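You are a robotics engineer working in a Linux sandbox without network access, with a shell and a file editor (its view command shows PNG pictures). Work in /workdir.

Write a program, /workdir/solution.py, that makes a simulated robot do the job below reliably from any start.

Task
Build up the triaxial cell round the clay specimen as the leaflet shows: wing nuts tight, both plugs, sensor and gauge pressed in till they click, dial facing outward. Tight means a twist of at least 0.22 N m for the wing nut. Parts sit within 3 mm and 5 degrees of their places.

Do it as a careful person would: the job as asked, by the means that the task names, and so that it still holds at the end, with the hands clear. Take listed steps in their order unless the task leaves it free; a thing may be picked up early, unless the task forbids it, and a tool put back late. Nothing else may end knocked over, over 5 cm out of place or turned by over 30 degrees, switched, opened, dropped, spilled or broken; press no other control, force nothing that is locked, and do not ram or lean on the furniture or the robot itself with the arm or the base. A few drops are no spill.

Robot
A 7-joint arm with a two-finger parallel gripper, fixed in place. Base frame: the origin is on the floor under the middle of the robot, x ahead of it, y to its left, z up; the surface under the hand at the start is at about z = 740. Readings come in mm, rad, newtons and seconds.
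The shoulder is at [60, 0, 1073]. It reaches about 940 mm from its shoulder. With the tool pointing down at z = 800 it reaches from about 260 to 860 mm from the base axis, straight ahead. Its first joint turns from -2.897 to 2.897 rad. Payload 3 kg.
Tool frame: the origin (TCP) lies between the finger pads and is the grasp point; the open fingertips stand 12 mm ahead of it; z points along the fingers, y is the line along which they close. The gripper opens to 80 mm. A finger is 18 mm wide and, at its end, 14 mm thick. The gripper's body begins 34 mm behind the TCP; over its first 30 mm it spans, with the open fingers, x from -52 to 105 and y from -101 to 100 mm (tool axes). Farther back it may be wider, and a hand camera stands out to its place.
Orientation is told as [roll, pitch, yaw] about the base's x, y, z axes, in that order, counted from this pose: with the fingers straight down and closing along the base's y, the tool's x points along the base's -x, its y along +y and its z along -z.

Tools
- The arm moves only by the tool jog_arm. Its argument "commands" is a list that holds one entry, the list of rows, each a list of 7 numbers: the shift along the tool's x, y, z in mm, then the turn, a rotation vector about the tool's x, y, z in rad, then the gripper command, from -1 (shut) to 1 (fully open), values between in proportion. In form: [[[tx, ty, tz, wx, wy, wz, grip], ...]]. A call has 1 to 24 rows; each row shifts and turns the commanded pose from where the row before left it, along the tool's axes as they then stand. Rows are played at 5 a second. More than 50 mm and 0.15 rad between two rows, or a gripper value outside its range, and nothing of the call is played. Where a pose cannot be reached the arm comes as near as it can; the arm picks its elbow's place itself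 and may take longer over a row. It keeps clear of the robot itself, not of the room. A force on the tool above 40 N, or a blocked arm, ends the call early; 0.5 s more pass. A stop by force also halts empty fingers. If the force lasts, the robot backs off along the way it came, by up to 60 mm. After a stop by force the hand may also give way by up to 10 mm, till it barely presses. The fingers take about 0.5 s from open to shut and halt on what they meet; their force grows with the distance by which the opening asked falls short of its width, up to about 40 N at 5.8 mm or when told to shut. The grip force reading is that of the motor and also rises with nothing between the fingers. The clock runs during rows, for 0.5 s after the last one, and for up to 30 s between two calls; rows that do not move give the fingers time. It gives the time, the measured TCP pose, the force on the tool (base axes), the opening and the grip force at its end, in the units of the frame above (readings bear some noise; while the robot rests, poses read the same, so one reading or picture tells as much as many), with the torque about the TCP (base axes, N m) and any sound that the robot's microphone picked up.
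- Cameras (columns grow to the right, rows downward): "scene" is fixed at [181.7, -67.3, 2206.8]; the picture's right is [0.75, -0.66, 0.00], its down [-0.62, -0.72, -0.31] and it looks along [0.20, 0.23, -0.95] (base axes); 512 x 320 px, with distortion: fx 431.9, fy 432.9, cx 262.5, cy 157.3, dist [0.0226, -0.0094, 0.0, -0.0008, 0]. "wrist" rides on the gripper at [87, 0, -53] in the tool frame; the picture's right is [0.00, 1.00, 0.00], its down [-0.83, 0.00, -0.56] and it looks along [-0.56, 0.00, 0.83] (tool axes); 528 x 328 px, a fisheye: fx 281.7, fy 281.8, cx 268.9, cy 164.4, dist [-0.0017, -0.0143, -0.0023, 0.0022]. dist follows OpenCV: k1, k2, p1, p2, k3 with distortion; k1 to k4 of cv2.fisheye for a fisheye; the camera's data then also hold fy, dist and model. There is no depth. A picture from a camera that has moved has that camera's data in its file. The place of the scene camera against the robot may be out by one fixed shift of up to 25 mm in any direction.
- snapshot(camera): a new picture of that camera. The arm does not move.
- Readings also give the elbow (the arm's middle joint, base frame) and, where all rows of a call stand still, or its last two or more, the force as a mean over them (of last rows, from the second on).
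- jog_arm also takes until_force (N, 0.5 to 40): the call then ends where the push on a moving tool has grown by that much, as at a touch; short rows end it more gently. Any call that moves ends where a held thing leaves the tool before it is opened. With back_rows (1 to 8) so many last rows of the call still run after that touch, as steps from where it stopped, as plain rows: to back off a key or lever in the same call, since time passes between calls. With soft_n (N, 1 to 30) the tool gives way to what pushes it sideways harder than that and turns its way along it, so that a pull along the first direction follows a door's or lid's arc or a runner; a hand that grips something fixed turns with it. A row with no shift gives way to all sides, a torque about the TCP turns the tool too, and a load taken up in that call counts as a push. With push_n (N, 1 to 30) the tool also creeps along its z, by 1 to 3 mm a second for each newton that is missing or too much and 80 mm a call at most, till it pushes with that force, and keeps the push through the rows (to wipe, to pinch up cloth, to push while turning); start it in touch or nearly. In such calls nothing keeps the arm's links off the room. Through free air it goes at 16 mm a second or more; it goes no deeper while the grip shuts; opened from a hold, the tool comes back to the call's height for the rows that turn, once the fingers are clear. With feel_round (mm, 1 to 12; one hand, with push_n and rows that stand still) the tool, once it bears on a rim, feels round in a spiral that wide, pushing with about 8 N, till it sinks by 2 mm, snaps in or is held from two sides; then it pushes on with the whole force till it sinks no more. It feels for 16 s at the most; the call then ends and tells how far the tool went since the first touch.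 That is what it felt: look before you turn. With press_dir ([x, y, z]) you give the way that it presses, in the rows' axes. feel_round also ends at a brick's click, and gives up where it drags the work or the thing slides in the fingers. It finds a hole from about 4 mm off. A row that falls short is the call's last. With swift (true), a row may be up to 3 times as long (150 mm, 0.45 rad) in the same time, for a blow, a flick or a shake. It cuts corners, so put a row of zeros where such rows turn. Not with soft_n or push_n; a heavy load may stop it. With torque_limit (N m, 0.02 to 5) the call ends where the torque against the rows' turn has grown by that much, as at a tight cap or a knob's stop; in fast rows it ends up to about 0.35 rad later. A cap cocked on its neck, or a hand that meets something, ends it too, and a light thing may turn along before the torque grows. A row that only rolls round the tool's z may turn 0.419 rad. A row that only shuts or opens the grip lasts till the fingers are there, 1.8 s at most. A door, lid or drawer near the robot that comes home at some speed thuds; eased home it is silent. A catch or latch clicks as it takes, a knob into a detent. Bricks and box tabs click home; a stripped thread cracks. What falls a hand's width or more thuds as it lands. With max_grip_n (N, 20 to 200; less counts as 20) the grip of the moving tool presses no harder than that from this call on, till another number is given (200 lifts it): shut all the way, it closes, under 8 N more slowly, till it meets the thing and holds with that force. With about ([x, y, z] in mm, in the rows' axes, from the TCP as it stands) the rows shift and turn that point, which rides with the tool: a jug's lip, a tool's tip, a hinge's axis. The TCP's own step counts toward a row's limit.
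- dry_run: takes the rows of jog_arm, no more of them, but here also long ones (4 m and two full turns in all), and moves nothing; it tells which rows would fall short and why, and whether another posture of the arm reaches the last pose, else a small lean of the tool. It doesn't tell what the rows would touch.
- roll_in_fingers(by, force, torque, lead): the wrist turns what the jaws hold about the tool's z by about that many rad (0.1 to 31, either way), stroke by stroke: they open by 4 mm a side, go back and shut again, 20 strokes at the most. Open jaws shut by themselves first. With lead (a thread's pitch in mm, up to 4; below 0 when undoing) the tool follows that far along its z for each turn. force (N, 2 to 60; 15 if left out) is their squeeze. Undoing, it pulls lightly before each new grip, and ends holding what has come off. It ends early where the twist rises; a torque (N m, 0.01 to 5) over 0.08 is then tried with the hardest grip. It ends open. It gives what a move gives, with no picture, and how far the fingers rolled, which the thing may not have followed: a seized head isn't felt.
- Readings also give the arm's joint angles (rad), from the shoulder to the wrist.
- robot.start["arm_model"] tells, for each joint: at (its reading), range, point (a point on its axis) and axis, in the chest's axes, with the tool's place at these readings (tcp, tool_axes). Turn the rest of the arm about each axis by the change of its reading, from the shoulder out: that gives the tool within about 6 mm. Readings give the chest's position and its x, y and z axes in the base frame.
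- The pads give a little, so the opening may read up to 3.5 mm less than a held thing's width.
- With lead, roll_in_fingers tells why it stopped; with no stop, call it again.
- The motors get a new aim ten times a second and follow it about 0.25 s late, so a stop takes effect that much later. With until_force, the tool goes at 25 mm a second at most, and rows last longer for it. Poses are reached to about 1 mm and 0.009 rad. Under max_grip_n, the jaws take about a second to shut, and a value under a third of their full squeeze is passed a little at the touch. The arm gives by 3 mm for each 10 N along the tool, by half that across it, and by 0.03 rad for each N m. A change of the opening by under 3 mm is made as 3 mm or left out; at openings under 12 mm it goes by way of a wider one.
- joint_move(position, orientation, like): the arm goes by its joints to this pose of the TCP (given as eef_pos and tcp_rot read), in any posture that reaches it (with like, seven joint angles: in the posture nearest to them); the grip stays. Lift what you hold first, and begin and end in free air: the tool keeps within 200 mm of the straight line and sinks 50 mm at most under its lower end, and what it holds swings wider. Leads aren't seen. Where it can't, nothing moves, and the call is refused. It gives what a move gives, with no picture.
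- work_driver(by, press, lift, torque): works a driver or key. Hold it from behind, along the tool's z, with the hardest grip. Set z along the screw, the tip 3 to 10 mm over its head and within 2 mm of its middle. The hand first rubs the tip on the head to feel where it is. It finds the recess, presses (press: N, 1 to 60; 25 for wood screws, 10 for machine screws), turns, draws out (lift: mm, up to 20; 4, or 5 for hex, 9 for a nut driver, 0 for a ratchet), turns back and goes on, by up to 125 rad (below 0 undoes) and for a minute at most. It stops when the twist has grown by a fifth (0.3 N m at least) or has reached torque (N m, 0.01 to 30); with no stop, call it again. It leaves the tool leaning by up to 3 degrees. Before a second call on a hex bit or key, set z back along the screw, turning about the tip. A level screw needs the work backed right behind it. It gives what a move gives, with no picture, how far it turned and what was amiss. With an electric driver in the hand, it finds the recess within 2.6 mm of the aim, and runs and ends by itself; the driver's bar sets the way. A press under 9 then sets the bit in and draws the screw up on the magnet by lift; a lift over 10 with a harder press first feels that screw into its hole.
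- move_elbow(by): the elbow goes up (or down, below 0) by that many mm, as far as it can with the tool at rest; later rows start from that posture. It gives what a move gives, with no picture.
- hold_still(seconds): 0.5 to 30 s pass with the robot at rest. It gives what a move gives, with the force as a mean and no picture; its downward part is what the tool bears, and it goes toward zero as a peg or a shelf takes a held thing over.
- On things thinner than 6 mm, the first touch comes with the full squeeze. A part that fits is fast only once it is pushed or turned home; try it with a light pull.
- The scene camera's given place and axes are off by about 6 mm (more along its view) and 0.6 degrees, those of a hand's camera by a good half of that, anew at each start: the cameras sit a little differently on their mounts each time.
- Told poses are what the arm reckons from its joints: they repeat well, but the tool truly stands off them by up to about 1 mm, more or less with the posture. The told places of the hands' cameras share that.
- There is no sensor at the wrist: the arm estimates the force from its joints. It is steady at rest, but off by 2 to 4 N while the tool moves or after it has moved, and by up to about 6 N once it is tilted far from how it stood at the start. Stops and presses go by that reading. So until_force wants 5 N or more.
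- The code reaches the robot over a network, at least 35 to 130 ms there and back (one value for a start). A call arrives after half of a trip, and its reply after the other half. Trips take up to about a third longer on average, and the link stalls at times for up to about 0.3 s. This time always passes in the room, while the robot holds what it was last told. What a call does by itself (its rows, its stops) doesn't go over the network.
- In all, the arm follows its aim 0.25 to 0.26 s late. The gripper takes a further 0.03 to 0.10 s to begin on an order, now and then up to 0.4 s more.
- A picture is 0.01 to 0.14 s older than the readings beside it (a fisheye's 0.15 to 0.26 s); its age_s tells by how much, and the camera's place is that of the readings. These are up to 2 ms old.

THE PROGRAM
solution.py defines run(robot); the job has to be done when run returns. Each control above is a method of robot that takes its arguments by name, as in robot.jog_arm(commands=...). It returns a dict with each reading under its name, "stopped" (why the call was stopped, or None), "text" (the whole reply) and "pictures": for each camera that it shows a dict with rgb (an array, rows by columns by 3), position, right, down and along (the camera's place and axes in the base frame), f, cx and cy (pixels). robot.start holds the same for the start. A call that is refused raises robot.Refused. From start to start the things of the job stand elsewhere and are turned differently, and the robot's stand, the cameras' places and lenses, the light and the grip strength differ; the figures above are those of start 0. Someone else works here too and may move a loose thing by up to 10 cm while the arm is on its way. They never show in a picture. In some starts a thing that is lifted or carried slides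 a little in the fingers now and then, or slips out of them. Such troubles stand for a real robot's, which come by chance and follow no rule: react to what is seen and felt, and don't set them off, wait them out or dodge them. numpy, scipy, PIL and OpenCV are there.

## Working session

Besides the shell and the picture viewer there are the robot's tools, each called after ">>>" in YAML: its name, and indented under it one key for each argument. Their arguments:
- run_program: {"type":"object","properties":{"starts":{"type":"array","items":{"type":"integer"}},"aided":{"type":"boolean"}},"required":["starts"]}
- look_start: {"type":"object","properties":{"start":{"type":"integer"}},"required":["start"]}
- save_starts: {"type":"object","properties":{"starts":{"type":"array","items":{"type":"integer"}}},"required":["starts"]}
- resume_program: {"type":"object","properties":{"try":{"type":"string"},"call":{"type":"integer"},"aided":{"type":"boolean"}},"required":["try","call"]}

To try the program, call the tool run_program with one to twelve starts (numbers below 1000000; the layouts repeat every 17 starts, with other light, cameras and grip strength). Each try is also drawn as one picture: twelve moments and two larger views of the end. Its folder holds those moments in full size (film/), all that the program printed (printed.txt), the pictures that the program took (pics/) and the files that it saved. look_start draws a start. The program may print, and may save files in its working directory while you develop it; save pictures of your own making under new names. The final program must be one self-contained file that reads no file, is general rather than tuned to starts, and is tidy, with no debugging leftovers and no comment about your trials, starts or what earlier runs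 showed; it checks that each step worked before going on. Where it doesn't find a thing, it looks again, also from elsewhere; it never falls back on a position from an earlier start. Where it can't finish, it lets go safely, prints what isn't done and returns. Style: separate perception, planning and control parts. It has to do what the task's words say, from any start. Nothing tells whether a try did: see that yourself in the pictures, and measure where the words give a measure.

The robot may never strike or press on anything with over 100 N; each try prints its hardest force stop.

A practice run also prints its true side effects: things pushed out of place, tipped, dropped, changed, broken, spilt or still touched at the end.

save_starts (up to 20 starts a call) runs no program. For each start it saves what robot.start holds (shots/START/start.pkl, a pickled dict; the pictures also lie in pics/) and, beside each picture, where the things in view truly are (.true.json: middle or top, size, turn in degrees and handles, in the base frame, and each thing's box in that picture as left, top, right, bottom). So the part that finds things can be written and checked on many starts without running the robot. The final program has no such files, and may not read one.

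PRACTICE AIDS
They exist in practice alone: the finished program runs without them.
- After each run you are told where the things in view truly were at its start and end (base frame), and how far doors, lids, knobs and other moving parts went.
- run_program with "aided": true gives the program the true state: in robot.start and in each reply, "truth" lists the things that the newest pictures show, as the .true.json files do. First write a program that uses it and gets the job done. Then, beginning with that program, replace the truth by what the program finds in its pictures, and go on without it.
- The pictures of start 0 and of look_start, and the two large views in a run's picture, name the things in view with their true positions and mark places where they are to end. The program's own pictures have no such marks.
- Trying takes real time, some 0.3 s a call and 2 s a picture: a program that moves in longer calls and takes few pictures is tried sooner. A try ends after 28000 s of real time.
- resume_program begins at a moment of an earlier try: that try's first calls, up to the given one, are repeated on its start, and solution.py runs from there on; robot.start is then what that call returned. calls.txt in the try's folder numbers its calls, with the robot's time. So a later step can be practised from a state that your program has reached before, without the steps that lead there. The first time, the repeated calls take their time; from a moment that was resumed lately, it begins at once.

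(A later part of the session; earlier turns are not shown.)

```bash
cd /workdir; cat src/s00* src/s10* src/s20* src/s25*
```

```text
"""Builds up a triaxial cell round a clay specimen, as its leaflet shows."""

import contextlib
import functools
import itertools
import math

import cv2
import numpy as np
from scipy.spatial import ConvexHull
from scipy.spatial.transform import Rotation


# ============================================================================
# Geometry: frames and simple solids (mm, rad)
# ============================================================================

X_AXIS, Y_AXIS, UP = np.eye(3)


def unit(v):
    v = np.asarray(v, float)
    return v / (np.linalg.norm(v, axis=-1, keepdims=True) + 1e-12)


def wrap(angle, period=2 * math.pi):
    return (angle + period / 2) % period - period / 2


def frame(place=(0, 0, 0), axes=None):
    T = np.eye(4)
    T[:3, 3] = place
    if axes is not None:
        T[:3, :3] = axes
    return T


def shift(x=0.0, y=0.0, z=0.0):
    return frame((x, y, z))


def turn(vector):
    return frame(axes=cv2.Rodrigues(np.asarray(vector, float))[0])


def turn_x(angle):
    return turn((angle, 0, 0))


def turn_y(angle):
    return turn((0, angle, 0))


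def turn_z(angle):
    return turn((0, 0, angle))


def inverse(T):
    return frame(-T[:3, :3].T @ T[:3, 3], T[:3, :3].T)


def apply(T, points):
    return np.asarray(points, float) @ T[:3, :3].T + T[:3, 3]


def turn_vector(R):
    return Rotation.from_matrix(R[:3, :3]).as_rotvec()


def angle_between(a, b):
    return math.acos(float(np.clip(unit(a) @ unit(b), -1, 1)))


def heading(vector):
    return math.atan2(vector[1], vector[0])


def nudged(T, twist):
    """T shifted by twist[:3] and turned about its own origin by twist[3:], in base axes."""
    return frame(T[:3, 3] + twist[:3], turn(twist[3:])[:3, :3] @ T[:3, :3])


def raised(T, height):
    return shift(z=height) @ T


def between(A, B, share):
    """The pose that lies this share of the straight way from A to B."""
    rotation = turn_vector(A[:3, :3].T @ B[:3, :3])
    axes = Rotation.from_matrix(A[:3, :3]) * Rotation.from_rotvec(share * rotation)
    return frame(A[:3, 3] + share * (B[:3, 3] - A[:3, 3]), axes.as_matrix())


def gap(A, B):
    """Distance and angle between two poses."""
    return (float(np.linalg.norm(A[:3, 3] - B[:3, 3])),
            float(np.linalg.norm(turn_vector(A[:3, :3].T @ B[:3, :3]))))


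def circle(count):
    angles = (np.arange(count) + 0.5) * 2 * math.pi / count
    return np.c_[np.cos(angles), np.sin(angles), np.zeros(count)]


def disk(radius):
    size = int(radius + 0.5)
    return (np.hypot(*np.mgrid[-size:size + 1, -size:size + 1]) <= radius + 0.3).astype(np.uint8)


def midpoints(a, b, spacing):
    count = max(1, round(np.linalg.norm(np.subtract(b, a)) / spacing))
    return np.add(a, np.outer((np.arange(count) + 0.5) / count, np.subtract(b, a)))


def slab_span(offset, slope, low, high):
    """Range of t in which low <= offset + t * slope <= high."""
    slope = np.where(np.abs(slope) < 1e-9, 1e-9, slope)
    first, second = (low - offset) / slope, (high - offset) / slope
    return np.minimum(first, second), np.maximum(first, second)


def round_span(origins, rays, radius):
    """Range of t in which |origin + t * ray| <= radius."""
    a = (rays * rays).sum(-1) + 1e-12
    b = (origins * rays).sum(-1)
    disc = b * b - a * ((origins * origins).sum(-1) - radius ** 2)
    root = np.sqrt(np.maximum(disc, 0))
    return np.where(disc > 0, (-b - root) / a, np.inf), (-b + root) / a


class Rod:
    """A solid cylinder along the z of its frame."""

    def __init__(self, radius, low, high, at=None, paint=None):
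        self.radius, self.low, self.high, self.paint = radius, low, high, paint
        self.at = np.eye(4) if at is None else at
        self.into = inverse(self.at)

    def distance(self, points):
        p = apply(self.into, points)
        side = np.hypot(p[..., 0], p[..., 1]) - self.radius
        ends = np.maximum(self.low - p[..., 2], p[..., 2] - self.high)
        return np.hypot(np.maximum(side, 0), np.maximum(ends, 0)) + np.minimum(np.maximum(side, ends), 0)

    def span(self, origins, rays, inset):
        o, d = apply(self.into, origins), rays @ self.at[:3, :3]
        near, far = round_span(o[..., :2], d[..., :2], self.radius - inset)
        enter, leave = slab_span(o[..., 2], d[..., 2], self.low + inset, self.high - inset)
        return np.maximum(near, enter), np.minimum(far, leave)

    def skin(self, spacing):
        levels = np.linspace(self.low, self.high, 2 + int((self.high - self.low) / spacing))
        rings = [(self.radius, z) for z in levels]
        rings += [(r, z) for r in np.arange(self.radius - spacing, 0, -spacing) for z in (self.low, self.high)]
        return apply(self.at, np.vstack([r * circle(6 + int(6.3 * r / spacing)) + z * UP for r, z in rings]))


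class Prism:
    """A convex polygon (counter-clockwise) drawn out along the z of its frame."""

    def __init__(self, corners, low, high, at=None, paint=None):
        self.corners = np.c_[np.asarray(corners, float), np.zeros(len(corners))]
        self.low, self.high, self.paint = low, high, paint
        self.at = np.eye(4) if at is None else at
        self.into = inverse(self.at)
        self.sides = unit(np.cross(np.roll(self.corners, -1, 0) - self.corners, UP))
        self.normals = np.vstack([self.sides, UP, -UP])
        self.offsets = np.r_[(self.sides * self.corners).sum(1), high, -low]

    def distance(self, points):
        return (apply(self.into, points) @ self.normals.T - self.offsets).max(-1)

    def span(self, origins, rays, inset):
        room = self.offsets - inset - apply(self.into, origins) @ self.normals.T
        slope = rays @ self.at[:3, :3] @ self.normals.T
        t = room / np.where(np.abs(slope) < 1e-9, 1e-9, slope)
        return np.where(slope < -1e-9, t, -np.inf).max(-1), np.where(slope >= -1e-9, t, np.inf).min(-1)

    def skin(self, spacing):
        rim = np.vstack([self.corners] + [midpoints(a, b, spacing) for a, b
                                          in zip(self.corners, np.roll(self.corners, -1, 0))])
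        levels = np.linspace(self.low, self.high, 2 + int((self.high - self.low) / spacing))
        low, high = self.corners.min(0), self.corners.max(0)
        grid = np.mgrid[low[0]:high[0]:spacing, low[1]:high[1]:spacing, 0:1].reshape(3, -1).T
        lid = grid[(grid @ self.sides.T <= self.offsets[:-2]).all(1)]
        return apply(self.at, np.vstack([lid + self.low * UP, lid + self.high * UP] + [rim + z * UP for z in levels]))

    def creases(self, spacing):
        rows = []
        for k, (a, b) in enumerate(zip(self.corners, np.roll(self.corners, -1, 0))):
            for z, cap in ((self.low, -UP), (self.high, UP)):
                rows += [(p + z * UP, unit(b - a), self.sides[k], cap, RIDGE) for p in midpoints(a, b, spacing)]
            kind = RIDGE if self.sides[k] @ self.sides[k - 1] < 0.7 else SMOOTH
            rows += [(p, UP, self.sides[k], self.sides[k - 1], kind)
                     for p in midpoints(a + self.low * UP, a + self.high * UP, spacing)]
        return rows

    def spots(self, spacing):
        """Points on the faces, away from their edges, with the faces' normals."""
        low, high = self.corners.min(0), self.corners.max(0)
        grid = np.mgrid[low[0]:high[0]:spacing, low[1]:high[1]:spacing, 0:1].reshape(3, -1).T
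        lid = grid[(grid @ self.sides.T <= self.offsets[:-2] - 1.5).all(1)]
        return [(p + z * UP, normal) for p in lid for z, normal in ((self.low, -UP), (self.high, UP))]

    def solids(self):
        return [self]

    def horizon(self, eye, spacing):
        return []


def block(x, y, z, at=None, paint=None):
    """A box from three (low, high) pairs."""
    return Prism([(x[0], y[0]), (x[1], y[0]), (x[1], y[1]), (x[0], y[1])], z[0], z[1], at, paint)


RIDGE, GROOVE, SMOOTH = range(3)


class Turned:
    """A body of revolution from its (radius, z) profile, with the material on the left."""

    def __init__(self, profile, at=None, paint=None, solid=True):
        self.profile, self.paint, self.solid = np.asarray(profile, float), paint, solid
        self.at = np.eye(4) if at is None else at
        steps = unit(np.diff(self.profile, axis=0))
        self.normals = np.c_[steps[:, 1], -steps[:, 0]]

    def creases(self, spacing):
        rows = []
        for (radius, z), before, after in zip(self.profile[1:-1], self.normals[:-1], self.normals[1:]):
            kind = RIDGE if before[0] * after[1] - before[1] * after[0] >= 0 else GROOVE
            for out in circle(max(12, round(2 * math.pi * radius / spacing))):
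                rows.append((radius * out + z * UP, np.cross(UP, out), before[0] * out + before[1] * UP,
                             after[0] * out + after[1] * UP, kind))
        return rows

    def spots(self, spacing):
        return [(radius * out + z * UP, normal[0] * out + normal[1] * UP)
                for a, b, normal in zip(self.profile, self.profile[1:], self.normals) if np.linalg.norm(b - a) > 3
                for radius, z in midpoints(a, b, spacing) for out in circle(2 + int(6.3 * radius / spacing))]

    def barrels(self):
        return [(a[0], a[1], b[1]) for a, b in zip(self.profile, self.profile[1:]) if a[0] == b[0] and b[1] > a[1]]

    def solids(self):
        return [Rod(r, low, high, self.at, self.paint) for r, low, high in self.barrels()] if self.solid else []

    def horizon(self, eye, spacing):
        """The lines along which the sight grazes the barrels: (points, direction) in this body's frame."""
        lines, away = [], max(math.hypot(eye[0], eye[1]), 1e-6)
        for radius, low, high in self.barrels():
            if away > radius and high - low > 2.5:
                for side in (-1, 1):
                    angle = heading(eye) + side * math.acos(radius / away)
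                    foot = radius * np.array([math.cos(angle), math.sin(angle), 0])
                    points = midpoints(foot + low * UP, foot + high * UP, spacing)
                    lines.append((points, np.tile(UP, (len(points), 1))))
        return lines


class Ball:
    """A sphere round the origin of its frame."""

    def __init__(self, radius, paint=None):
        self.radius, self.paint, self.at = radius, paint, np.eye(4)

    def distance(self, points):
        return np.linalg.norm(points, axis=-1) - self.radius

    def span(self, origins, rays, inset):
        return round_span(origins, rays, self.radius - inset)

    def skin(self, spacing):
        return np.vstack([self.radius * (math.cos(a) * circle(16) + math.sin(a) * UP) for a in np.linspace(-1.5, 1.5, 9)])

    def creases(self, spacing):
        return []

    def spots(self, spacing):
        return [(point, unit(point)) for point in self.skin(spacing) if point[2] > 0.75 * self.radius]

    def solids(self):
        return [self]

    def horizon(self, eye, spacing):
        """A polished ball vanishes where it mirrors the bench. What shows is the line where it mirrors the horizon."""
        normals = unit(unit(eye) + circle(24))
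        return [(self.radius * normals, unit(np.roll(normals, -1, 0) - np.roll(normals, 1, 0)))]


class Mark(Turned):
    """A circle on a face that looks along z: a hole's rim or a painted spot."""

    def __init__(self, radius, z, at=None, paint=None):
        super().__init__([(radius + 0.01, z), (radius, z), (0, z)], at, paint, solid=False)
        self.bulk = Rod(radius + 1, z - 0.5, z + 0.5, at)


class Shape:
    """A rigid thing made of pieces. It tells which edges show from a place and how far points are from it."""

    def __init__(self, pieces, spacing=2.0, hull=None):
        self.pieces, self.spacing = pieces, spacing
        self.solids = [solid for piece in pieces for solid in piece.solids()]
        self.hull = hull or self.solids
        marks = [piece for piece in pieces if isinstance(piece, Mark)]
        rows = [(apply(piece.at, p), *(np.array([t, a, b]) @ piece.at[:3, :3].T), kind)
                for piece in pieces for p, t, a, b, kind in piece.creases(spacing)]
        self.creases = [np.array(column) for column in zip(*rows)]
        rows = [(apply(piece.at, p), piece.at[:3, :3] @ normal, piece.paint)
                for piece in pieces if piece.paint for p, normal in piece.spots(1.5 * spacing)
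                if not any(mark is not piece and mark.bulk.distance(apply(piece.at, p)) < 0 for mark in marks)]
        self.spots = [np.array(column) for column in zip(*rows)]
        self.skin = np.vstack([solid.skin(min(3.0, 1.3 * spacing)) for solid in self.hull])
        self.lumps = [solid.skin(2 * spacing) for solid in self.hull]
        self.middle = (self.skin.min(0) + self.skin.max(0)) / 2
        self.size = float(np.linalg.norm(self.skin - self.middle, axis=1).max())

    def distance(self, points):
        return np.min([solid.distance(points) for solid in self.hull], axis=0)

    def hides(self, points, eye, inset=0.35):
        hidden = np.zeros(len(points), bool)
        for solid in self.solids:
            enter, leave = solid.span(points, eye - points, inset)
            hidden |= (enter < leave) & (leave > 0) & (enter < 1)
        return hidden

    def outline(self, eye):
        """Points on the edges that show from the eye, and the edges' directions, in the shape's frame."""
        points, tangents = [], []
        if self.creases:
            p, t, first, second, kind = self.creases
            facing = (((eye - p) * first).sum(1) > 0).astype(int) + (((eye - p) * second).sum(1) > 0)
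            shows = np.choose(kind, [facing > 0, facing == 2, facing == 1])
            points.append(p[shows])
            tangents.append(t[shows])
        for piece in self.pieces:
            for p, t in piece.horizon(apply(inverse(piece.at), eye), self.spacing):
                points.append(apply(piece.at, p))
                tangents.append(t @ piece.at[:3, :3].T)
        points, tangents = np.vstack(points), np.vstack(tangents)
        shows = ~self.hides(points, eye)
        return points[shows], tangents[shows]

    def coat(self, eye):
        """Painted points that face the eye, and their paints."""
        points, normals, paints = self.spots
        shows = ((unit(eye - points) * normals).sum(1) > 0.45) & ~self.hides(points, eye)
        return points[shows], paints[shows]
# ============================================================================
# The kit: shapes and sizes. A part's z is up when it is fitted, and 0 is its foot.
# ============================================================================

TABLE_Z = 740.0
PLATE_TOP, BOSS_TOP, PEDESTAL_TOP, ROD_TOP, PORT_TOP = 22.0, 34.0, 50.0, 193.0, 38.0
ROD_PLACES = [(x * 53.03, y * 53.03) for x, y in ((1, 1), (-1, -1), (-1, 1), (1, -1))]
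PORT_PLACES = {"red plug": (55.0, -116.0), "gauge": (0.0, -116.0), "sensor": (-55.0, -116.0)}
HEAD_UNDER, HEAD_TOP, BUSH_TOP, VENT_PLACE = 6.0, 18.0, 46.0, (0.0, -37.0)
RING_THICK, DISC_THICK, WALL_HEIGHT = 5.0, 7.0, 145.0
RACK_TOP, RAIL_TOP = 24.0, 17.0
RACK_HOLES = [(-105.0, 6.4), (-55.0, 3.5), (-5.0, 4.5), (55.0, 4.5), (115.0, 4.5)]
ON_ITS_BACK = turn_x(math.pi / 2)
ACROSS = frame(axes=np.array([[0.0, 0.0, 1.0], [1.0, 0.0, 0.0], [0.0, 1.0, 0.0]]))


def drum(radius, low, high, paint, at=None):
    return Turned([(0, low), (radius, low), (radius, high), (0, high)], at, paint)


def knob(radius, low, high, bevel, paint, at=None):
    return Turned([(0, low), (radius, low), (radius, high - bevel), (radius - bevel, high), (0, high)], at, paint)


def tube(inner, outer, height, paint):
    return Turned([(inner, 0), (outer, 0), (outer, height), (inner, height), (inner, 0), (outer, 0)], None, paint, False)


class Pipe(Rod):
    """The bulk of a tube, for keeping clear of it."""

    def __init__(self, inner, outer, height):
        super().__init__(outer, 0, height)
        self.inner = inner

    def distance(self, points):
        return np.maximum(super().distance(points), self.inner - np.hypot(points[..., 0], points[..., 1]))

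    def skin(self, spacing):
        levels = np.linspace(0, self.high, 2 + int(self.high / 12))
        radii = np.linspace(self.inner, self.radius, 2 + int((self.radius - self.inner) / spacing))
        return np.vstack([r * circle(int(6.3 * r / spacing)) + z * UP for r in radii for z in levels])


def base_shape():
    pieces = [Turned([(88, 0), (88, PLATE_TOP - 2), (86, PLATE_TOP), (45, PLATE_TOP), (45, BOSS_TOP - 3), (42, BOSS_TOP),
                      (19, BOSS_TOP), (19, PEDESTAL_TOP - 1), (18, PEDESTAL_TOP), (0, PEDESTAL_TOP)], paint="grey"),
              block((-77.2, 77.2), (-140, -92.5), (0, 22.5), paint="grey")]
    pieces += [Turned([(3.9, PLATE_TOP), (3.9, ROD_TOP - 0.5), (0, ROD_TOP - 0.5)], shift(*place))
               for place in ROD_PLACES]
    for place, paint in zip(PORT_PLACES.values(), ("red", "black", "blue")):
        at = shift(*place)
        pieces += [Turned([(8.9, 22.5), (8.9, PORT_TOP - 0.3), (0, PORT_TOP - 0.3)], at, "brass"),
                   Mark(3.8, PORT_TOP - 0.3, at), Mark(15.85, 22.5, at, paint)]
    steps = [Rod(86, 0, PLATE_TOP), Rod(42, 0, BOSS_TOP), Rod(18, 0, PEDESTAL_TOP)]
    return Shape(pieces, 3.0, hull=steps + [solid for piece in pieces for solid in piece.solids()])


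def head_shape():
    corners = [(x * 54 + 11.8 * math.cos(a), y * 54 + 11.8 * math.sin(a))
               for k, (x, y) in enumerate(((1, 1), (-1, 1), (-1, -1), (1, -1)))
               for a in np.linspace(0, math.pi / 2, 6) + k * math.pi / 2]
    plate = Prism(corners, HEAD_UNDER, HEAD_TOP, paint="blue")
    bush = Turned([(17, HEAD_TOP), (16, HEAD_TOP), (16, BUSH_TOP), (0, BUSH_TOP)], paint="brass")
    holes = [Mark(4.3, HEAD_TOP, shift(*place)) for place in ROD_PLACES]
    holes += [Mark(5.8, BUSH_TOP), Mark(2.95, HEAD_TOP, shift(*VENT_PLACE))]
    return Shape([plate, bush] + holes, 2.5, hull=[plate, Rod(46, 0, HEAD_UNDER)] + bush.solids())


def nut_shape():
    wing = [(8, 1.8), (9.9, 1.8), (22.8, 12.4), (22.5, 21.2), (19.8, 23.8), (12.9, 22.9), (8.1, 12)]
    wings = [Prism(wing, -2.1, 2.1, turn_z(a) @ ON_ITS_BACK, "grey") for a in (0, math.pi)]
    return Shape([drum(9.5, 0, 12, "grey"), Mark(4.5, 12), Mark(4.5, 0, turn_x(math.pi))] + wings, 1.5)


def hexagon(radius, low, high, paint):
    return Prism([(radius * math.cos(k * math.pi / 3), radius * math.sin(k * math.pi / 3)) for k in range(6)],
                 low, high, paint=paint)


def gauge_shape():
    """The dial looks along -y."""
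    case = Turned([(0, -11), (23, -11), (24.9, -9), (24.9, 9), (23, 11), (0, 11)], shift(z=53.6) @ ON_ITS_BACK, "black")
    stem, neck = drum(3.75, 0, 11, "brass"), hexagon(7.6, 11, 30, "brass")
    return Shape([stem, neck, case, Mark(21, 11, case.at, "white")], 1.5, hull=stem.solids() + [neck, Rod(25, -11, 11, case.at)])


def rack_shape():
    return Shape([block((-134.9, 134.9), (-25.9, 25.9), (0, RACK_TOP), paint="wood")]
                 + [Mark(radius, RACK_TOP, shift(x)) for x, radius in RACK_HOLES], 2.5)


def tray_shape():
    rails = [block((x - 3.9, x + 3.9), (-60, 60), (7.6, RAIL_TOP), paint="wood") for x in (25, 85)]
    return Shape([block((-119.9, 119.9), (-61.9, 61.9), (0, 7.6), paint="wood")] + rails, 3.0)


def leaflet_shape():
    """A card that stands like a tent and faces -y; the origin is the middle of its front foot."""
    sheet = block((-210, 210), (0, 297), (-2, 0), shift(z=3.6) @ turn_x(math.radians(60.3)), "white")
    return Shape([sheet], 6.0, hull=[Prism([(0, 0), (300, 0), (148, 263), (-1, 4)], -210, 210, ACROSS)])


SHAPES = {
    "base": base_shape(),
    "ring": Shape([tube(46.1, 56.9, RING_THICK, "red")], 3.0, hull=[Pipe(46, 57, RING_THICK)]),
    "disc": Shape([drum(19, 0, DISC_THICK, "white")]),
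    "specimen": Shape([drum(18.9, 0, 75.8, "wood")]),
    "cap": Shape([drum(18.9, 0, 20, "brass"), Mark(6.9, 20)]),
    "ball": Shape([Ball(7.0, "steel")]),
    "wall": Shape([tube(46.9, 52, WALL_HEIGHT, "glass")], 3.0, hull=[Pipe(47, 52, WALL_HEIGHT)]),
    "head": head_shape(),
    "nut": nut_shape(),
    "ram": Shape([drum(5.6, 0, 61, None), knob(11, 61, 76, 1.6, "grey")], 1.5),
    "vent plug": Shape([drum(2.5, 0, 8, "brass"), knob(7.95, 8, 26, 1.5, "yellow")], 1.2),
    "red plug": Shape([drum(3.75, 0, 11, "brass"), knob(9.5, 11, 37, 2, "red")], 1.5),
    "sensor": Shape([drum(3.75, 0, 11, "brass"), drum(7, 11, 20, None), knob(10.9, 20, 63.5, 2, "blue")], 1.5),
    "gauge": gauge_shape(),
    "holder": Shape([drum(15.6, 0, 12, "black"), drum(8.9, 12, 16, "black"), Mark(4.4, 16)]),
    "rack": rack_shape(),
    "tray": tray_shape(),
    "leaflet": leaflet_shape(),
}


class Thing:
    """One thing on the bench: its believed pose, how vague the height in that is, and the tool poses that failed on it."""

    def __init__(self, kind, pose):
        self.kind, self.shape, self.pose = kind, SHAPES[kind], pose
        self.merit, self.vague, self.fitted, self.racked, self.shunned = 0.0, 0.0, False, False, []

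    @property
    def middle(self):
        return apply(self.pose, self.shape.middle)

    @property
    def upright(self):
        return self.pose[2, 2] > 0.9

    @property
    def leaning(self):
        """Whether it lies propped on something or rolled onto one side."""
        return self.kind in ("nut", "gauge") and not self.upright and abs(self.pose[2, 1]) < 0.997
# ============================================================================
# The hand: its poses and its bulk, in the tool's frame
# ============================================================================

FINGERS_DOWN = frame(axes=np.diag([-1.0, 1.0, -1.0]))
TIP_AHEAD = 12.2
ALONGSIDE = frame(axes=np.array([[0.0, 1.0, 0.0], [0.0, 0.0, 1.0], [1.0, 0.0, 0.0]]))
FINGER_SOLIDS = [block((-9, 9), (0, 14.3), (-6.3, TIP_AHEAD)),
                 Prism([(7.5, -6), (17.5, -22), (25.5, -22), (14.5, -6)], -10.5, 10.5, ACROSS),
                 block((-10.5, 10.5), (17, 26), (-35, -22))]
FINGER_OUTLINE = [block((-9, 9), (0, 14.3), (-6.3, 9.4))] + FINGER_SOLIDS[1:]
HAND_SOLIDS = [Prism([(-34, -21), (-34, 21), (-95, 32), (-135, 32), (-135, -32), (-95, -32)], -104, 104, ALONGSIDE),
               block((-53, -25), (-18, 18), (-97, -56)),
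               Prism([(-61, 91), (-82, 107), (-118, 30), (-106, 30)], -15, 15, ALONGSIDE),
               Prism([(-50, 97), (-76, 114), (-97, 91), (-97, 70), (-63, 72)], -16, 16, ALONGSIDE),
               block((-37, 37), (-91, 0), (-162, -116)),
               Rod(46, -297, -116)]
WRIST_SOLIDS = [Rod(48, -125, 62, ON_ITS_BACK), block((-88, 0), (-46, 46), (-46, 54))]
FOREARM_SOLIDS = [block((-46, 46), (20, 120), (-260, 0)), Rod(68, -420, -200)]


def tool_pose(place, yaw, lean=0.0, roll=0.0):
    """Fingers down, the camera on the side away from the heading yaw; lean tips the fingers toward that heading."""
    return frame(place) @ turn_z(yaw) @ turn_x(roll) @ turn_y(-lean) @ FINGERS_DOWN


def pose_of(reading):
    return frame(reading["eef_pos"], Rotation.from_euler("xyz", reading["tcp_rot"]).as_matrix()) @ FINGERS_DOWN


def orientation_of(pose):
    return Rotation.from_matrix((pose @ FINGERS_DOWN)[:3, :3]).as_euler("xyz")


def cloud(solids, spacing):
    return np.vstack([solid.skin(spacing) for solid in solids])


def finger_points(opening):
    one = FINGER_POINTS + (0, opening / 2, 0)
    return np.vstack([one, one * (1, -1, 1)])


FINGER_POINTS, HAND_POINTS = cloud(FINGER_SOLIDS, 4.5), cloud(HAND_SOLIDS, 12.0)
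FOREARM_POINTS, WRIST_POINTS = cloud(FOREARM_SOLIDS, 28.0), cloud(WRIST_SOLIDS, 20.0)
```

```bash
cd /workdir; cat src/s30* src/s32*
```

```text
# ============================================================================
# Perception, 1: the wrist camera and its pictures
# ============================================================================

class Camera:
    """The wrist camera: its fisheye lens, its seat on the hand and the colour that it gives to grey."""

    def __init__(self, shot, tool):
        self.focal, self.centre = np.array([shot["f"], shot["fy"]]), np.array([shot["cx"], shot["cy"]])
        self.bend, self.size = np.r_[np.array(shot["dist"])[::-1], 1.0], np.array(shot["rgb"].shape[1::-1])
        axes = Rotation.from_matrix(np.c_[shot["right"], shot["down"], shot["along"]]).as_matrix()
        self.told = self.mount = inverse(tool) @ frame(shot["position"], axes)
        self.grey = np.median(shot["rgb"].reshape(-1, 3), axis=0).astype(np.float32)

    def pixels(self, points):
        """Where points, given in the camera's frame, show."""
        off_axis = np.hypot(points[..., 0], points[..., 1]) + 1e-9
        angle = np.arctan2(off_axis, points[..., 2])
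        scale = angle * np.polyval(self.bend, np.minimum(angle, 1.3) ** 2) / off_axis
        return points[..., :2] * scale[..., None] * self.focal + self.centre

    def rays(self, pixels):
        flat = (np.asarray(pixels, float) - self.centre) / self.focal
        bent = np.linalg.norm(flat, axis=-1, keepdims=True) + 1e-12
        angle = bent
        for _ in range(6):
            angle = bent / np.polyval(self.bend, angle ** 2)
        return np.concatenate([flat / bent * np.sin(angle), np.cos(angle)], -1)

    def tints(self, tones, standout):
        """Red, green and blue as logarithms against the bench's grey, and how much the place stands out."""
        return np.concatenate([np.log(np.maximum(np.exp(tones) - 17, 1) / (self.grey + 8)), standout[..., None]], -1)

    def hand_mask(self, opening):
        """Which pixels look past the hand."""
        mask = np.zeros(self.size[::-1], np.uint8)
        cv2.circle(mask, tuple(map(int, self.centre)), int(1.03 * self.focal[0]), 1, -1)
        for solid in FINGER_OUTLINE:
            for side in (1, -1):
                points = (solid.skin(4.0) + (0, opening / 2, 0)) * (1, side, 1)
                pixels = self.pixels(apply(inverse(self.mount), points))
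                cv2.fillConvexPoly(mask, cv2.convexHull(np.rint(pixels).astype(np.int32)), 0)
        return cv2.erode(mask, np.ones((7, 7), np.uint8), borderValue=0)


def sample(image, pixels, method=cv2.INTER_LINEAR):
    """The image's values at pixels given as an array of any shape."""
    flat = np.asarray(pixels, np.float32).reshape(-1, 2)
    padded = np.zeros((len(flat) // 512 + 1, 512, 2), np.float32)
    padded.reshape(-1, 2)[:len(flat)] = flat
    values = cv2.remap(image, padded, None, method, borderMode=cv2.BORDER_CONSTANT)
    return values.reshape((-1,) + image.shape[2:])[:len(flat)].reshape(np.shape(pixels)[:-1] + image.shape[2:])


def edge_field(tones, floor):
    """Edges as vectors of their doubled direction, about 1 long where they stand well over the floor."""
    dx, dy = (cv2.Sobel(tones, cv2.CV_32F, *order, scale=1 / 8) for order in ((1, 0), (0, 1)))
    xx, yy, xy = (cv2.transform(product, np.full((1, 3), 1 / 3)) for product in (dx * dx, dy * dy, dx * dy))
    return cv2.merge([(xx - yy) / (xx + yy + floor ** 2), 2 * xy / (xx + yy + floor ** 2)])


def doubled(normals):
    return np.stack([normals[..., 0] ** 2 - normals[..., 1] ** 2, 2 * normals[..., 0] * normals[..., 1]], -1)


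# For each paint: log(red / green) and log(blue / green), how far they stray, and its lightness against the bench.
PAINTS = {"red": (0.97, -0.17, 0.2, -3, 3), "blue": (-0.35, 0.5, 0.15, -3, 3), "yellow": (0.19, -1.25, 0.2, -3, 3),
          "brass": (0.21, -0.66, 0.1, -3, 3), "wood": (0.33, -0.38, 0.09, -3, 3), "grey": (0.0, 0.0, 0.09, -3, 3),
          "white": (0.04, -0.09, 0.1, 0.2, 3), "black": (0.0, 0.0, 0.15, -3, -0.3), "glass": (-0.07, 0.01, 0.03, -3, 3),
          "steel": (0.0, 0.0, 0.1, -3, 3)}


def likeness(tints, paint):
    """From 0 to 1, how much these tints look like the paint, which may be thinned with grey at its edges."""
    red, blue, stray, darkest, lightest = PAINTS[paint]
    light = tints[..., 1]
    a, b = tints[..., 0] - light, tints[..., 2] - light
    strength = np.clip((a * red + b * blue) / (red ** 2 + blue ** 2 + 1e-9), 0.7, 1.1)
    hue = np.exp(-((a - strength * red) ** 2 + (b - strength * blue) ** 2) / (2 * stray ** 2))
    shade = np.clip(0.5 + np.minimum(light - darkest, lightest - light) / 0.25, 0, 1)
    return hue * shade * (tints[..., 3] if paint == "steel" else 1)


class Picture:
    """One picture of the wrist camera, with the pose that the tool had and the thing that it held."""

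    def __init__(self, camera, rgb, tool, opening, load=None):
        self.camera, self.tool, self.opening, self.load = camera, tool, opening, load
        self.rgb = rgb
        self.tones = np.log(cv2.GaussianBlur(rgb.astype(np.float32), (0, 0), 0.7) + 25)
        self.floor = 0.012 + 3 * float(np.median(np.abs(np.diff(self.tones[::4], axis=1))))
        self.edges = edge_field(self.tones, self.floor)
        contrast = self.tones[..., 1] - np.log(cv2.medianBlur(np.ascontiguousarray(rgb[..., 1]), 71) + 25.0)
        self.standout = np.clip(np.maximum(contrast - 0.02, -contrast - 0.25) / 0.12, 0, 1).astype(np.float32)
        self.softened = {}

    def free(self):
        return self.camera.hand_mask(self.opening)

    @property
    def pose(self):
        return self.tool @ self.camera.mount

    @property
    def eye(self):
        return self.pose[:3, 3]

    def project(self, points):
        return self.camera.pixels(apply(inverse(self.pose), points))

    def shows(self, pixels):
        return sample(self.free, pixels, cv2.INTER_NEAREST) > 0

    def tints_at(self, pixels):
        return self.camera.tints(sample(self.tones, pixels), sample(self.standout, pixels))

    def grain(self, point):
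        """How many millimetres a pixel spans at the point."""
        return float(np.linalg.norm(self.eye - point) / self.camera.focal[0])

    def soft_edges(self, pixels):
        """The edges, spread over about so many pixels."""
        width = max(1, round(2 * pixels)) / 2
        if width not in self.softened:
            self.softened[width] = cv2.GaussianBlur(self.edges * self.free[..., None], (0, 0), width)
        return self.softened[width]

    def slopes(self, points):
        """How the pixels of the points move as the points move along x, y and z."""
        pixels = self.project(points[:, None] + 0.05 * np.eye(4, 3))
        return np.swapaxes(pixels[:, :3] - pixels[:, 3:], 1, 2) / 0.05

    def edge_offsets(self, pixels, normals, reach):
        """How far along each normal the likeliest edge lies, and how clear it is."""
        steps = np.arange(-reach - 1, reach + 1.01, 0.5)
        line = pixels[:, None] + normals[:, None] * steps[:, None]
        along = normals[:, None, ::-1] * (-1, 1)
        profile = sum(sample(self.tones, line + side * along, cv2.INTER_CUBIC) for side in (-1, 0, 1)) / 3
        slope = np.sqrt(((profile[:, 2:] - profile[:, :-2]) ** 2).mean(2))
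        before, middle, after, steps = slope[:, :-2], slope[:, 1:-1], slope[:, 2:], steps[2:-2]
        merit = np.sqrt(middle) * (middle >= np.maximum(before, after)) * np.exp(-(steps / reach) ** 2)
        best = np.arange(len(pixels)), merit.argmax(1)
        a, b, c = before[best], middle[best], after[best]
        offsets = steps[best[1]] + 0.25 * np.clip((a - c) / (a - 2 * b + c - 1e-9), -1, 1)
        return offsets, (merit[best] > 0) * b ** 2 / (b ** 2 + self.floor ** 2)
# ============================================================================
# Perception, 2: fitting shapes to the edges in pictures
# ============================================================================

# How far a thing may lie from where it was thought to be: along x, y and z in mm, then about them in rad.
ON_A_LEVEL = np.array([30.0, 30.0, 1e-3, 1e-5, 1e-5, 1.0])
ANYHOW = np.array([30.0, 30.0, 2.0, 0.3, 0.3, 1.0])
BETWEEN_THE_PADS = np.array([1.0, 0.3, 1.0, 0.005, 0.1, 0.005])


class Outline:
    """The edges of a thing, as far as they should show in a picture."""

    def __init__(self, picture, thing, others=()):
        self.picture = picture
        points, tangents = thing.shape.outline(apply(inverse(thing.pose), picture.eye))
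        points, tangents = apply(thing.pose, points), tangents @ thing.pose[:3, :3].T
        pixels = picture.project(points)
        shows = picture.shows(pixels) & ~hidden(points, picture, thing, others)
        self.share = float(shows.mean()) if len(shows) else 0.0
        self.measure(points[shows], tangents[shows])

    def measure(self, points, tangents):
        self.points, self.pixels = points, self.picture.project(points)
        self.flow = self.picture.slopes(points)
        self.normals = unit(np.einsum("nij,nj->ni", self.flow, tangents))[:, ::-1] * (-1, 1)
        self.slopes = np.einsum("ni,nij->nj", self.normals, self.flow)

    def agreement(self, pixels=None):
        """For each point, up to 1 where the picture has an edge that runs the same way."""
        return (sample(self.picture.edges, self.pixels if pixels is None else pixels) * doubled(self.normals)).sum(-1)

    def runs(self):
        """The root of the agreement on each short run of the outline, which may lie a little off as a whole."""
        if not len(self.points):
            return np.zeros(0)
        slack = min(1.3, 0.6 / self.picture.grain(self.points[0])) * np.vstack([np.zeros(3), circle(8)])[:, None, :2]
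        firsts = np.arange(0, len(self.points), 8)
        runs = np.add.reduceat(self.agreement(self.pixels + slack), firsts, axis=1) / 8
        runs = np.sign(runs) * np.sqrt(np.abs(runs))
        return runs[runs.sum(1).argmax()]

    def comb(self, shifts, blur):
        """The summed agreement for each of many small shifts of the thing, with the edges blurred by so many mm."""
        if not len(self.points):
            return np.zeros(len(shifts))
        every = slice(None, None, 1 + len(self.points) // 150)
        edges = self.picture.soft_edges(blur / self.picture.grain(self.points.mean(0)))
        pixels = self.pixels[every] + np.einsum("nij,mj->mni", self.flow[every], shifts)
        return (sample(edges, pixels) * doubled(self.normals[every])).sum(-1).mean(1) * len(self.points)

    def leverage(self, pivot):
        """How far each point moves across its edge, in pixels, for a shift of the thing and a turn about the pivot."""
        return np.c_[self.slopes, np.cross(self.points - pivot, self.slopes)]


class FingerOutline(Outline):
    """The edges of the two fingers."""

    LINES = [((8.8, 9.3, 7), (8.8, 9.3, -4)), ((8.8, 14.25, 7), (8.8, 14.25, -4)), ((8.8, 2, 9.4), (8.8, 13.2, 9.4)),
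             ((9.55, 16.2, -8), (9.55, 23.4, -19)), ((9.55, 8.5, -8), (9.55, 15.6, -19)), ((6, 7.9, -6.2), (-6, 7.9, -6.2))]

    def __init__(self, picture):
        self.picture = picture
        rows = [((p + (0, picture.opening / 2, 0)) * side, unit(np.subtract(b, a)) * side)
                for side in ((1, 1, 1), (1, -1, 1)) for a, b in self.LINES for p in midpoints(a, b, 1.1)]
        points, tangents = map(np.array, zip(*rows))
        self.measure(apply(picture.tool, points), tangents @ picture.tool[:3, :3].T)


def hidden(points, picture, thing, others):
    """Which points of the thing lie behind one of the others, or behind what the hand holds."""
    eye = picture.eye
    behind, sight = np.zeros(len(points), bool), thing.middle - eye
    for other in [*others, picture.load or thing]:
        nearest = eye + sight * np.clip((other.middle - eye) @ sight / (sight @ sight), 0, 1)
        if other is not thing and np.linalg.norm(other.middle - nearest) < other.shape.size + thing.shape.size:
            into = inverse(other.pose)
            behind |= other.shape.hides(apply(into, points), apply(into, eye))
    return behind


def robust_step(rows, offsets, weights, reach, stiffness, pull):
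    """The change that best explains the offsets, when stray ones count little and a prior pulls on it."""
    change = np.zeros(len(pull))
    for _ in range(4):
        trust = 2.5 * weights / (1 + ((offsets - rows @ change) / max(0.5, reach / 3)) ** 2) ** 2
        change = np.linalg.solve(rows.T @ (rows * trust[:, None]) + stiffness, rows.T @ (trust * offsets) + stiffness @ pull)
    return change


def twist_between(A, B):
    return np.r_[B[:3, 3] - A[:3, 3], turn_vector(B[:3, :3] @ A[:3, :3].T)]


def settle(thing, pictures, others=(), spread=ON_A_LEVEL, axes=np.eye(3), reaches=(4, 3, 2, 1.5, 1.5)):
    """Moves the thing till its outline lies on the edges in the pictures."""
    into = np.kron(np.eye(2), axes.T) / spread[:, None]
    centred = frame(thing.shape.middle)
    first = thing.pose @ centred
    for reach in reaches:
        outlines = [o for o in (Outline(picture, thing, others) for picture in pictures) if len(o.points)]
        if not outlines:
            break
        offsets, weights = np.hstack([o.picture.edge_offsets(o.pixels, o.normals, reach) for o in outlines])
        rows, now = np.vstack([o.leverage(thing.middle) for o in outlines]), thing.pose @ centred
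        change = robust_step(rows, offsets, weights, reach, into.T @ into, twist_between(now, first))
        thing.pose = nudged(now, change) @ inverse(centred)
    return thing


def comb(thing, pictures, others, turns, span, step, keep=1):
    """Tries the thing at all shifts within the span and at all these turns. Gives the best few, as new things."""
    steps = np.arange(-round(span / step), round(span / step) + 1) * step
    shifts = np.array([(x, y, 0) for x in steps for y in steps])
    trials, merits = [], []
    for angle in turns:
        trial = Thing(thing.kind, frame(thing.middle) @ turn_z(angle) @ frame(-thing.middle) @ thing.pose)
        outlines = [Outline(picture, trial, [other for other in others if other is not thing]) for picture in pictures]
        weights = [1 / picture.grain(thing.middle) for picture in pictures]
        merit = np.dot(weights, [outline.comb(shifts, 0.7 * step) for outline in outlines])
        merit /= 20 + np.dot(weights, [len(outline.points) for outline in outlines])
        trial.pose = frame(shifts[merit.argmax()]) @ trial.pose
        trials.append(trial)
        merits.append(merit.max())
    merits = np.array(merits)
    peaks = np.flatnonzero(merits >= np.maximum(np.roll(merits, 1), np.roll(merits, -1)))
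    return [trials[k] for k in peaks[np.argsort(-merits[peaks])][:keep]]


def coat_in(picture, thing, others):
    """The tints that the picture has where the thing's painted spots should show, and these spots' paints."""
    points, paints = thing.shape.coat(apply(inverse(thing.pose), picture.eye))
    points = apply(thing.pose, points)
    pixels = picture.project(points)
    shows = picture.shows(pixels) & ~hidden(points, picture, thing, others)
    return picture.tints_at(pixels[shows]), paints[shows]


class Evidence:
    """How well pictures bear out a thing's edges and its paints, each from 0 to 1, and how much of it they show.

    Faint edges all round count for more than one strong edge.
    """

    def __init__(self, thing, pictures, others=()):
        outlines = [Outline(picture, thing, others) for picture in pictures]
        self.seen, self.edges, self.paint = sum(outline.share for outline in outlines), 0.0, 0.0
        if self.seen > 0.1:
            runs = [outline.runs() for outline in outlines]
            weights = np.repeat([1 / picture.grain(thing.middle) for picture in pictures], list(map(len, runs)))
            self.edges = max(0.0, float(np.average(np.concatenate(runs), weights=weights))) ** 2
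            tints, paints = map(np.concatenate, zip(*(coat_in(picture, thing, others) for picture in pictures)))
            weights = {paint: (paints == paint).sum() ** 0.25 for paint in set(paints)}
            self.paint = sum(weight * float(likeness(tints[paints == paint], paint).mean())
                             for paint, weight in weights.items()) / (1e-6 + sum(weights.values()))

    @property
    def merit(self):
        return self.edges * (0.4 + 0.6 * self.paint) * min(1.0, self.seen / 1.5)


def tilted(thing, pictures, others):
    """The thing as it would be if it leaned on something, where the pictures clearly bear that out; else the thing."""
    best, merit = thing, 1.15 * Evidence(thing, pictures, others).merit
    others = [other for other in others if other is not thing]
    for roll in (-0.35, 0.0, 0.35):
        pose = thing.pose @ turn_z(roll)
        trial = Thing(thing.kind, raised(pose, TABLE_Z - apply(pose, thing.shape.skin)[:, 2].min()))
        trial = comb(trial, pictures[:3], others, (-0.25, 0.0, 0.25), 6, 1.5)[0]
        evidence = Evidence(settle(trial, pictures, others, ANYHOW, reaches=(4, 4, 3, 3, 2, 1.5)), pictures, others)
        lowest = apply(trial.pose, trial.shape.skin)[:, 2].min() - TABLE_Z
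        if evidence.merit > merit and abs(lowest) < 2.5 and angle_between(trial.pose[2, :3], thing.pose[2, :3]) > 0.1:
            best, merit = trial, evidence.merit
    return best


def fit_load(picture):
    """How the held part lies. It is taken to have slid or turned between the pads only where that clearly shows."""
    expected, tool, picture.load = picture.load, picture.tool, None
    shifts = np.mgrid[-10:10.1:1, 0:1, -8:14.1:1].reshape(3, -1).T @ tool[:3, :3].T
    combed = []
    for angle in np.linspace(-0.56, 0.56, 17):
        pose = tool @ turn_y(angle) @ inverse(tool) @ expected.pose
        outline = Outline(picture, Thing(expected.kind, pose))
        merits = outline.comb(shifts, 0.7) / (20 + len(outline.points))
        combed.append((merits.max(), frame(shifts[merits.argmax()]) @ pose))
    trials = [expected.pose] + [pose for _, pose in sorted(combed, key=lambda pair: -pair[0])[:5]]
    trials = [settle(Thing(expected.kind, pose), [picture], (), BETWEEN_THE_PADS, tool[:3, :3]) for pose in trials]
    for trial, favour in zip(trials, [1.3] + [1] * 5):
        trial.merit = favour * 1.5 * Evidence(trial, [picture]).merit
    best = max(trials, key=lambda trial: trial.merit)
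    moved = np.linalg.norm(np.subtract(*(picture.project(apply(t.pose, best.shape.skin)) for t in (best, expected))), axis=1)
    picture.load = best if best.merit > 0.25 and np.percentile(moved, 80) > 3.5 and best.kind != "ball" else expected
    return picture.load


def best_views(thing, pictures, count=4):
    """The pictures that show the thing largest and most from above."""
    def worth(picture):
        sight = picture.eye - thing.middle
        corners = apply(thing.pose, thing.shape.skin[::len(thing.shape.skin) // 12])
        return picture.shows(picture.project(corners)).mean() * sight[2] / (sight @ sight)
    return [picture for picture in sorted(pictures, key=worth)[:-count - 1:-1] if worth(picture) > 0]


def align_fingers(camera, pictures):
    """A first correction of the camera's seat: the shift that lays the fingers' outlines on their edges."""
    shifts = np.mgrid[-12:12.1:0.75, -12:12.1:0.75, -14:14.1:2].reshape(3, -1).T
    merit = -0.001 * (shifts ** 2).sum(1)
    for picture in pictures:
        outline = FingerOutline(picture)
        seen = camera.pixels(apply(inverse(picture.pose), outline.points) - shifts[:, None])
        merit += outline.agreement(seen).mean(1)
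    camera.mount = camera.mount @ frame(shifts[merit.argmax()])


def calibrate(camera, finger_pictures, sightings, things, reaches=(4, 3, 2, 1.5, 1.5)):
    """Finds the camera's seat on the hand, together with the places of things seen in several pictures."""
    spread = np.r_[[4.0] * 3, [0.01] * 3, np.tile(ON_A_LEVEL, len(sightings))]
    for reach in reaches:
        seen = [(FingerOutline(picture), None) for picture in finger_pictures]
        seen += [(Outline(picture, thing, things), k) for k, (thing, views) in enumerate(sightings) for picture in views]
        blocks, found = [], []
        for outline, k in seen:
            rows, pose = np.zeros((len(outline.points), len(spread))), outline.picture.pose
            rows[:, :6] = -outline.leverage(pose[:3, 3]) @ np.kron(np.eye(2), pose[:3, :3])
            if k is not None:
                rows[:, 6 * k + 6:6 * k + 12] = outline.leverage(sightings[k][0].pose[:3, 3])
            blocks.append(rows)
            found.append(outline.picture.edge_offsets(outline.pixels, outline.normals, reach))
        pull = np.r_[twist_between(np.eye(4), inverse(camera.mount) @ camera.told), np.zeros(len(spread) - 6)]
        change = robust_step(np.vstack(blocks), *np.hstack(found), reach, np.diag(spread ** -2.0), pull).reshape(-1, 6)
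        camera.mount = camera.mount @ nudged(np.eye(4), change[0])
        for (thing, _), twist in zip(sightings, change[1:]):
            thing.pose = nudged(thing.pose, twist)
```

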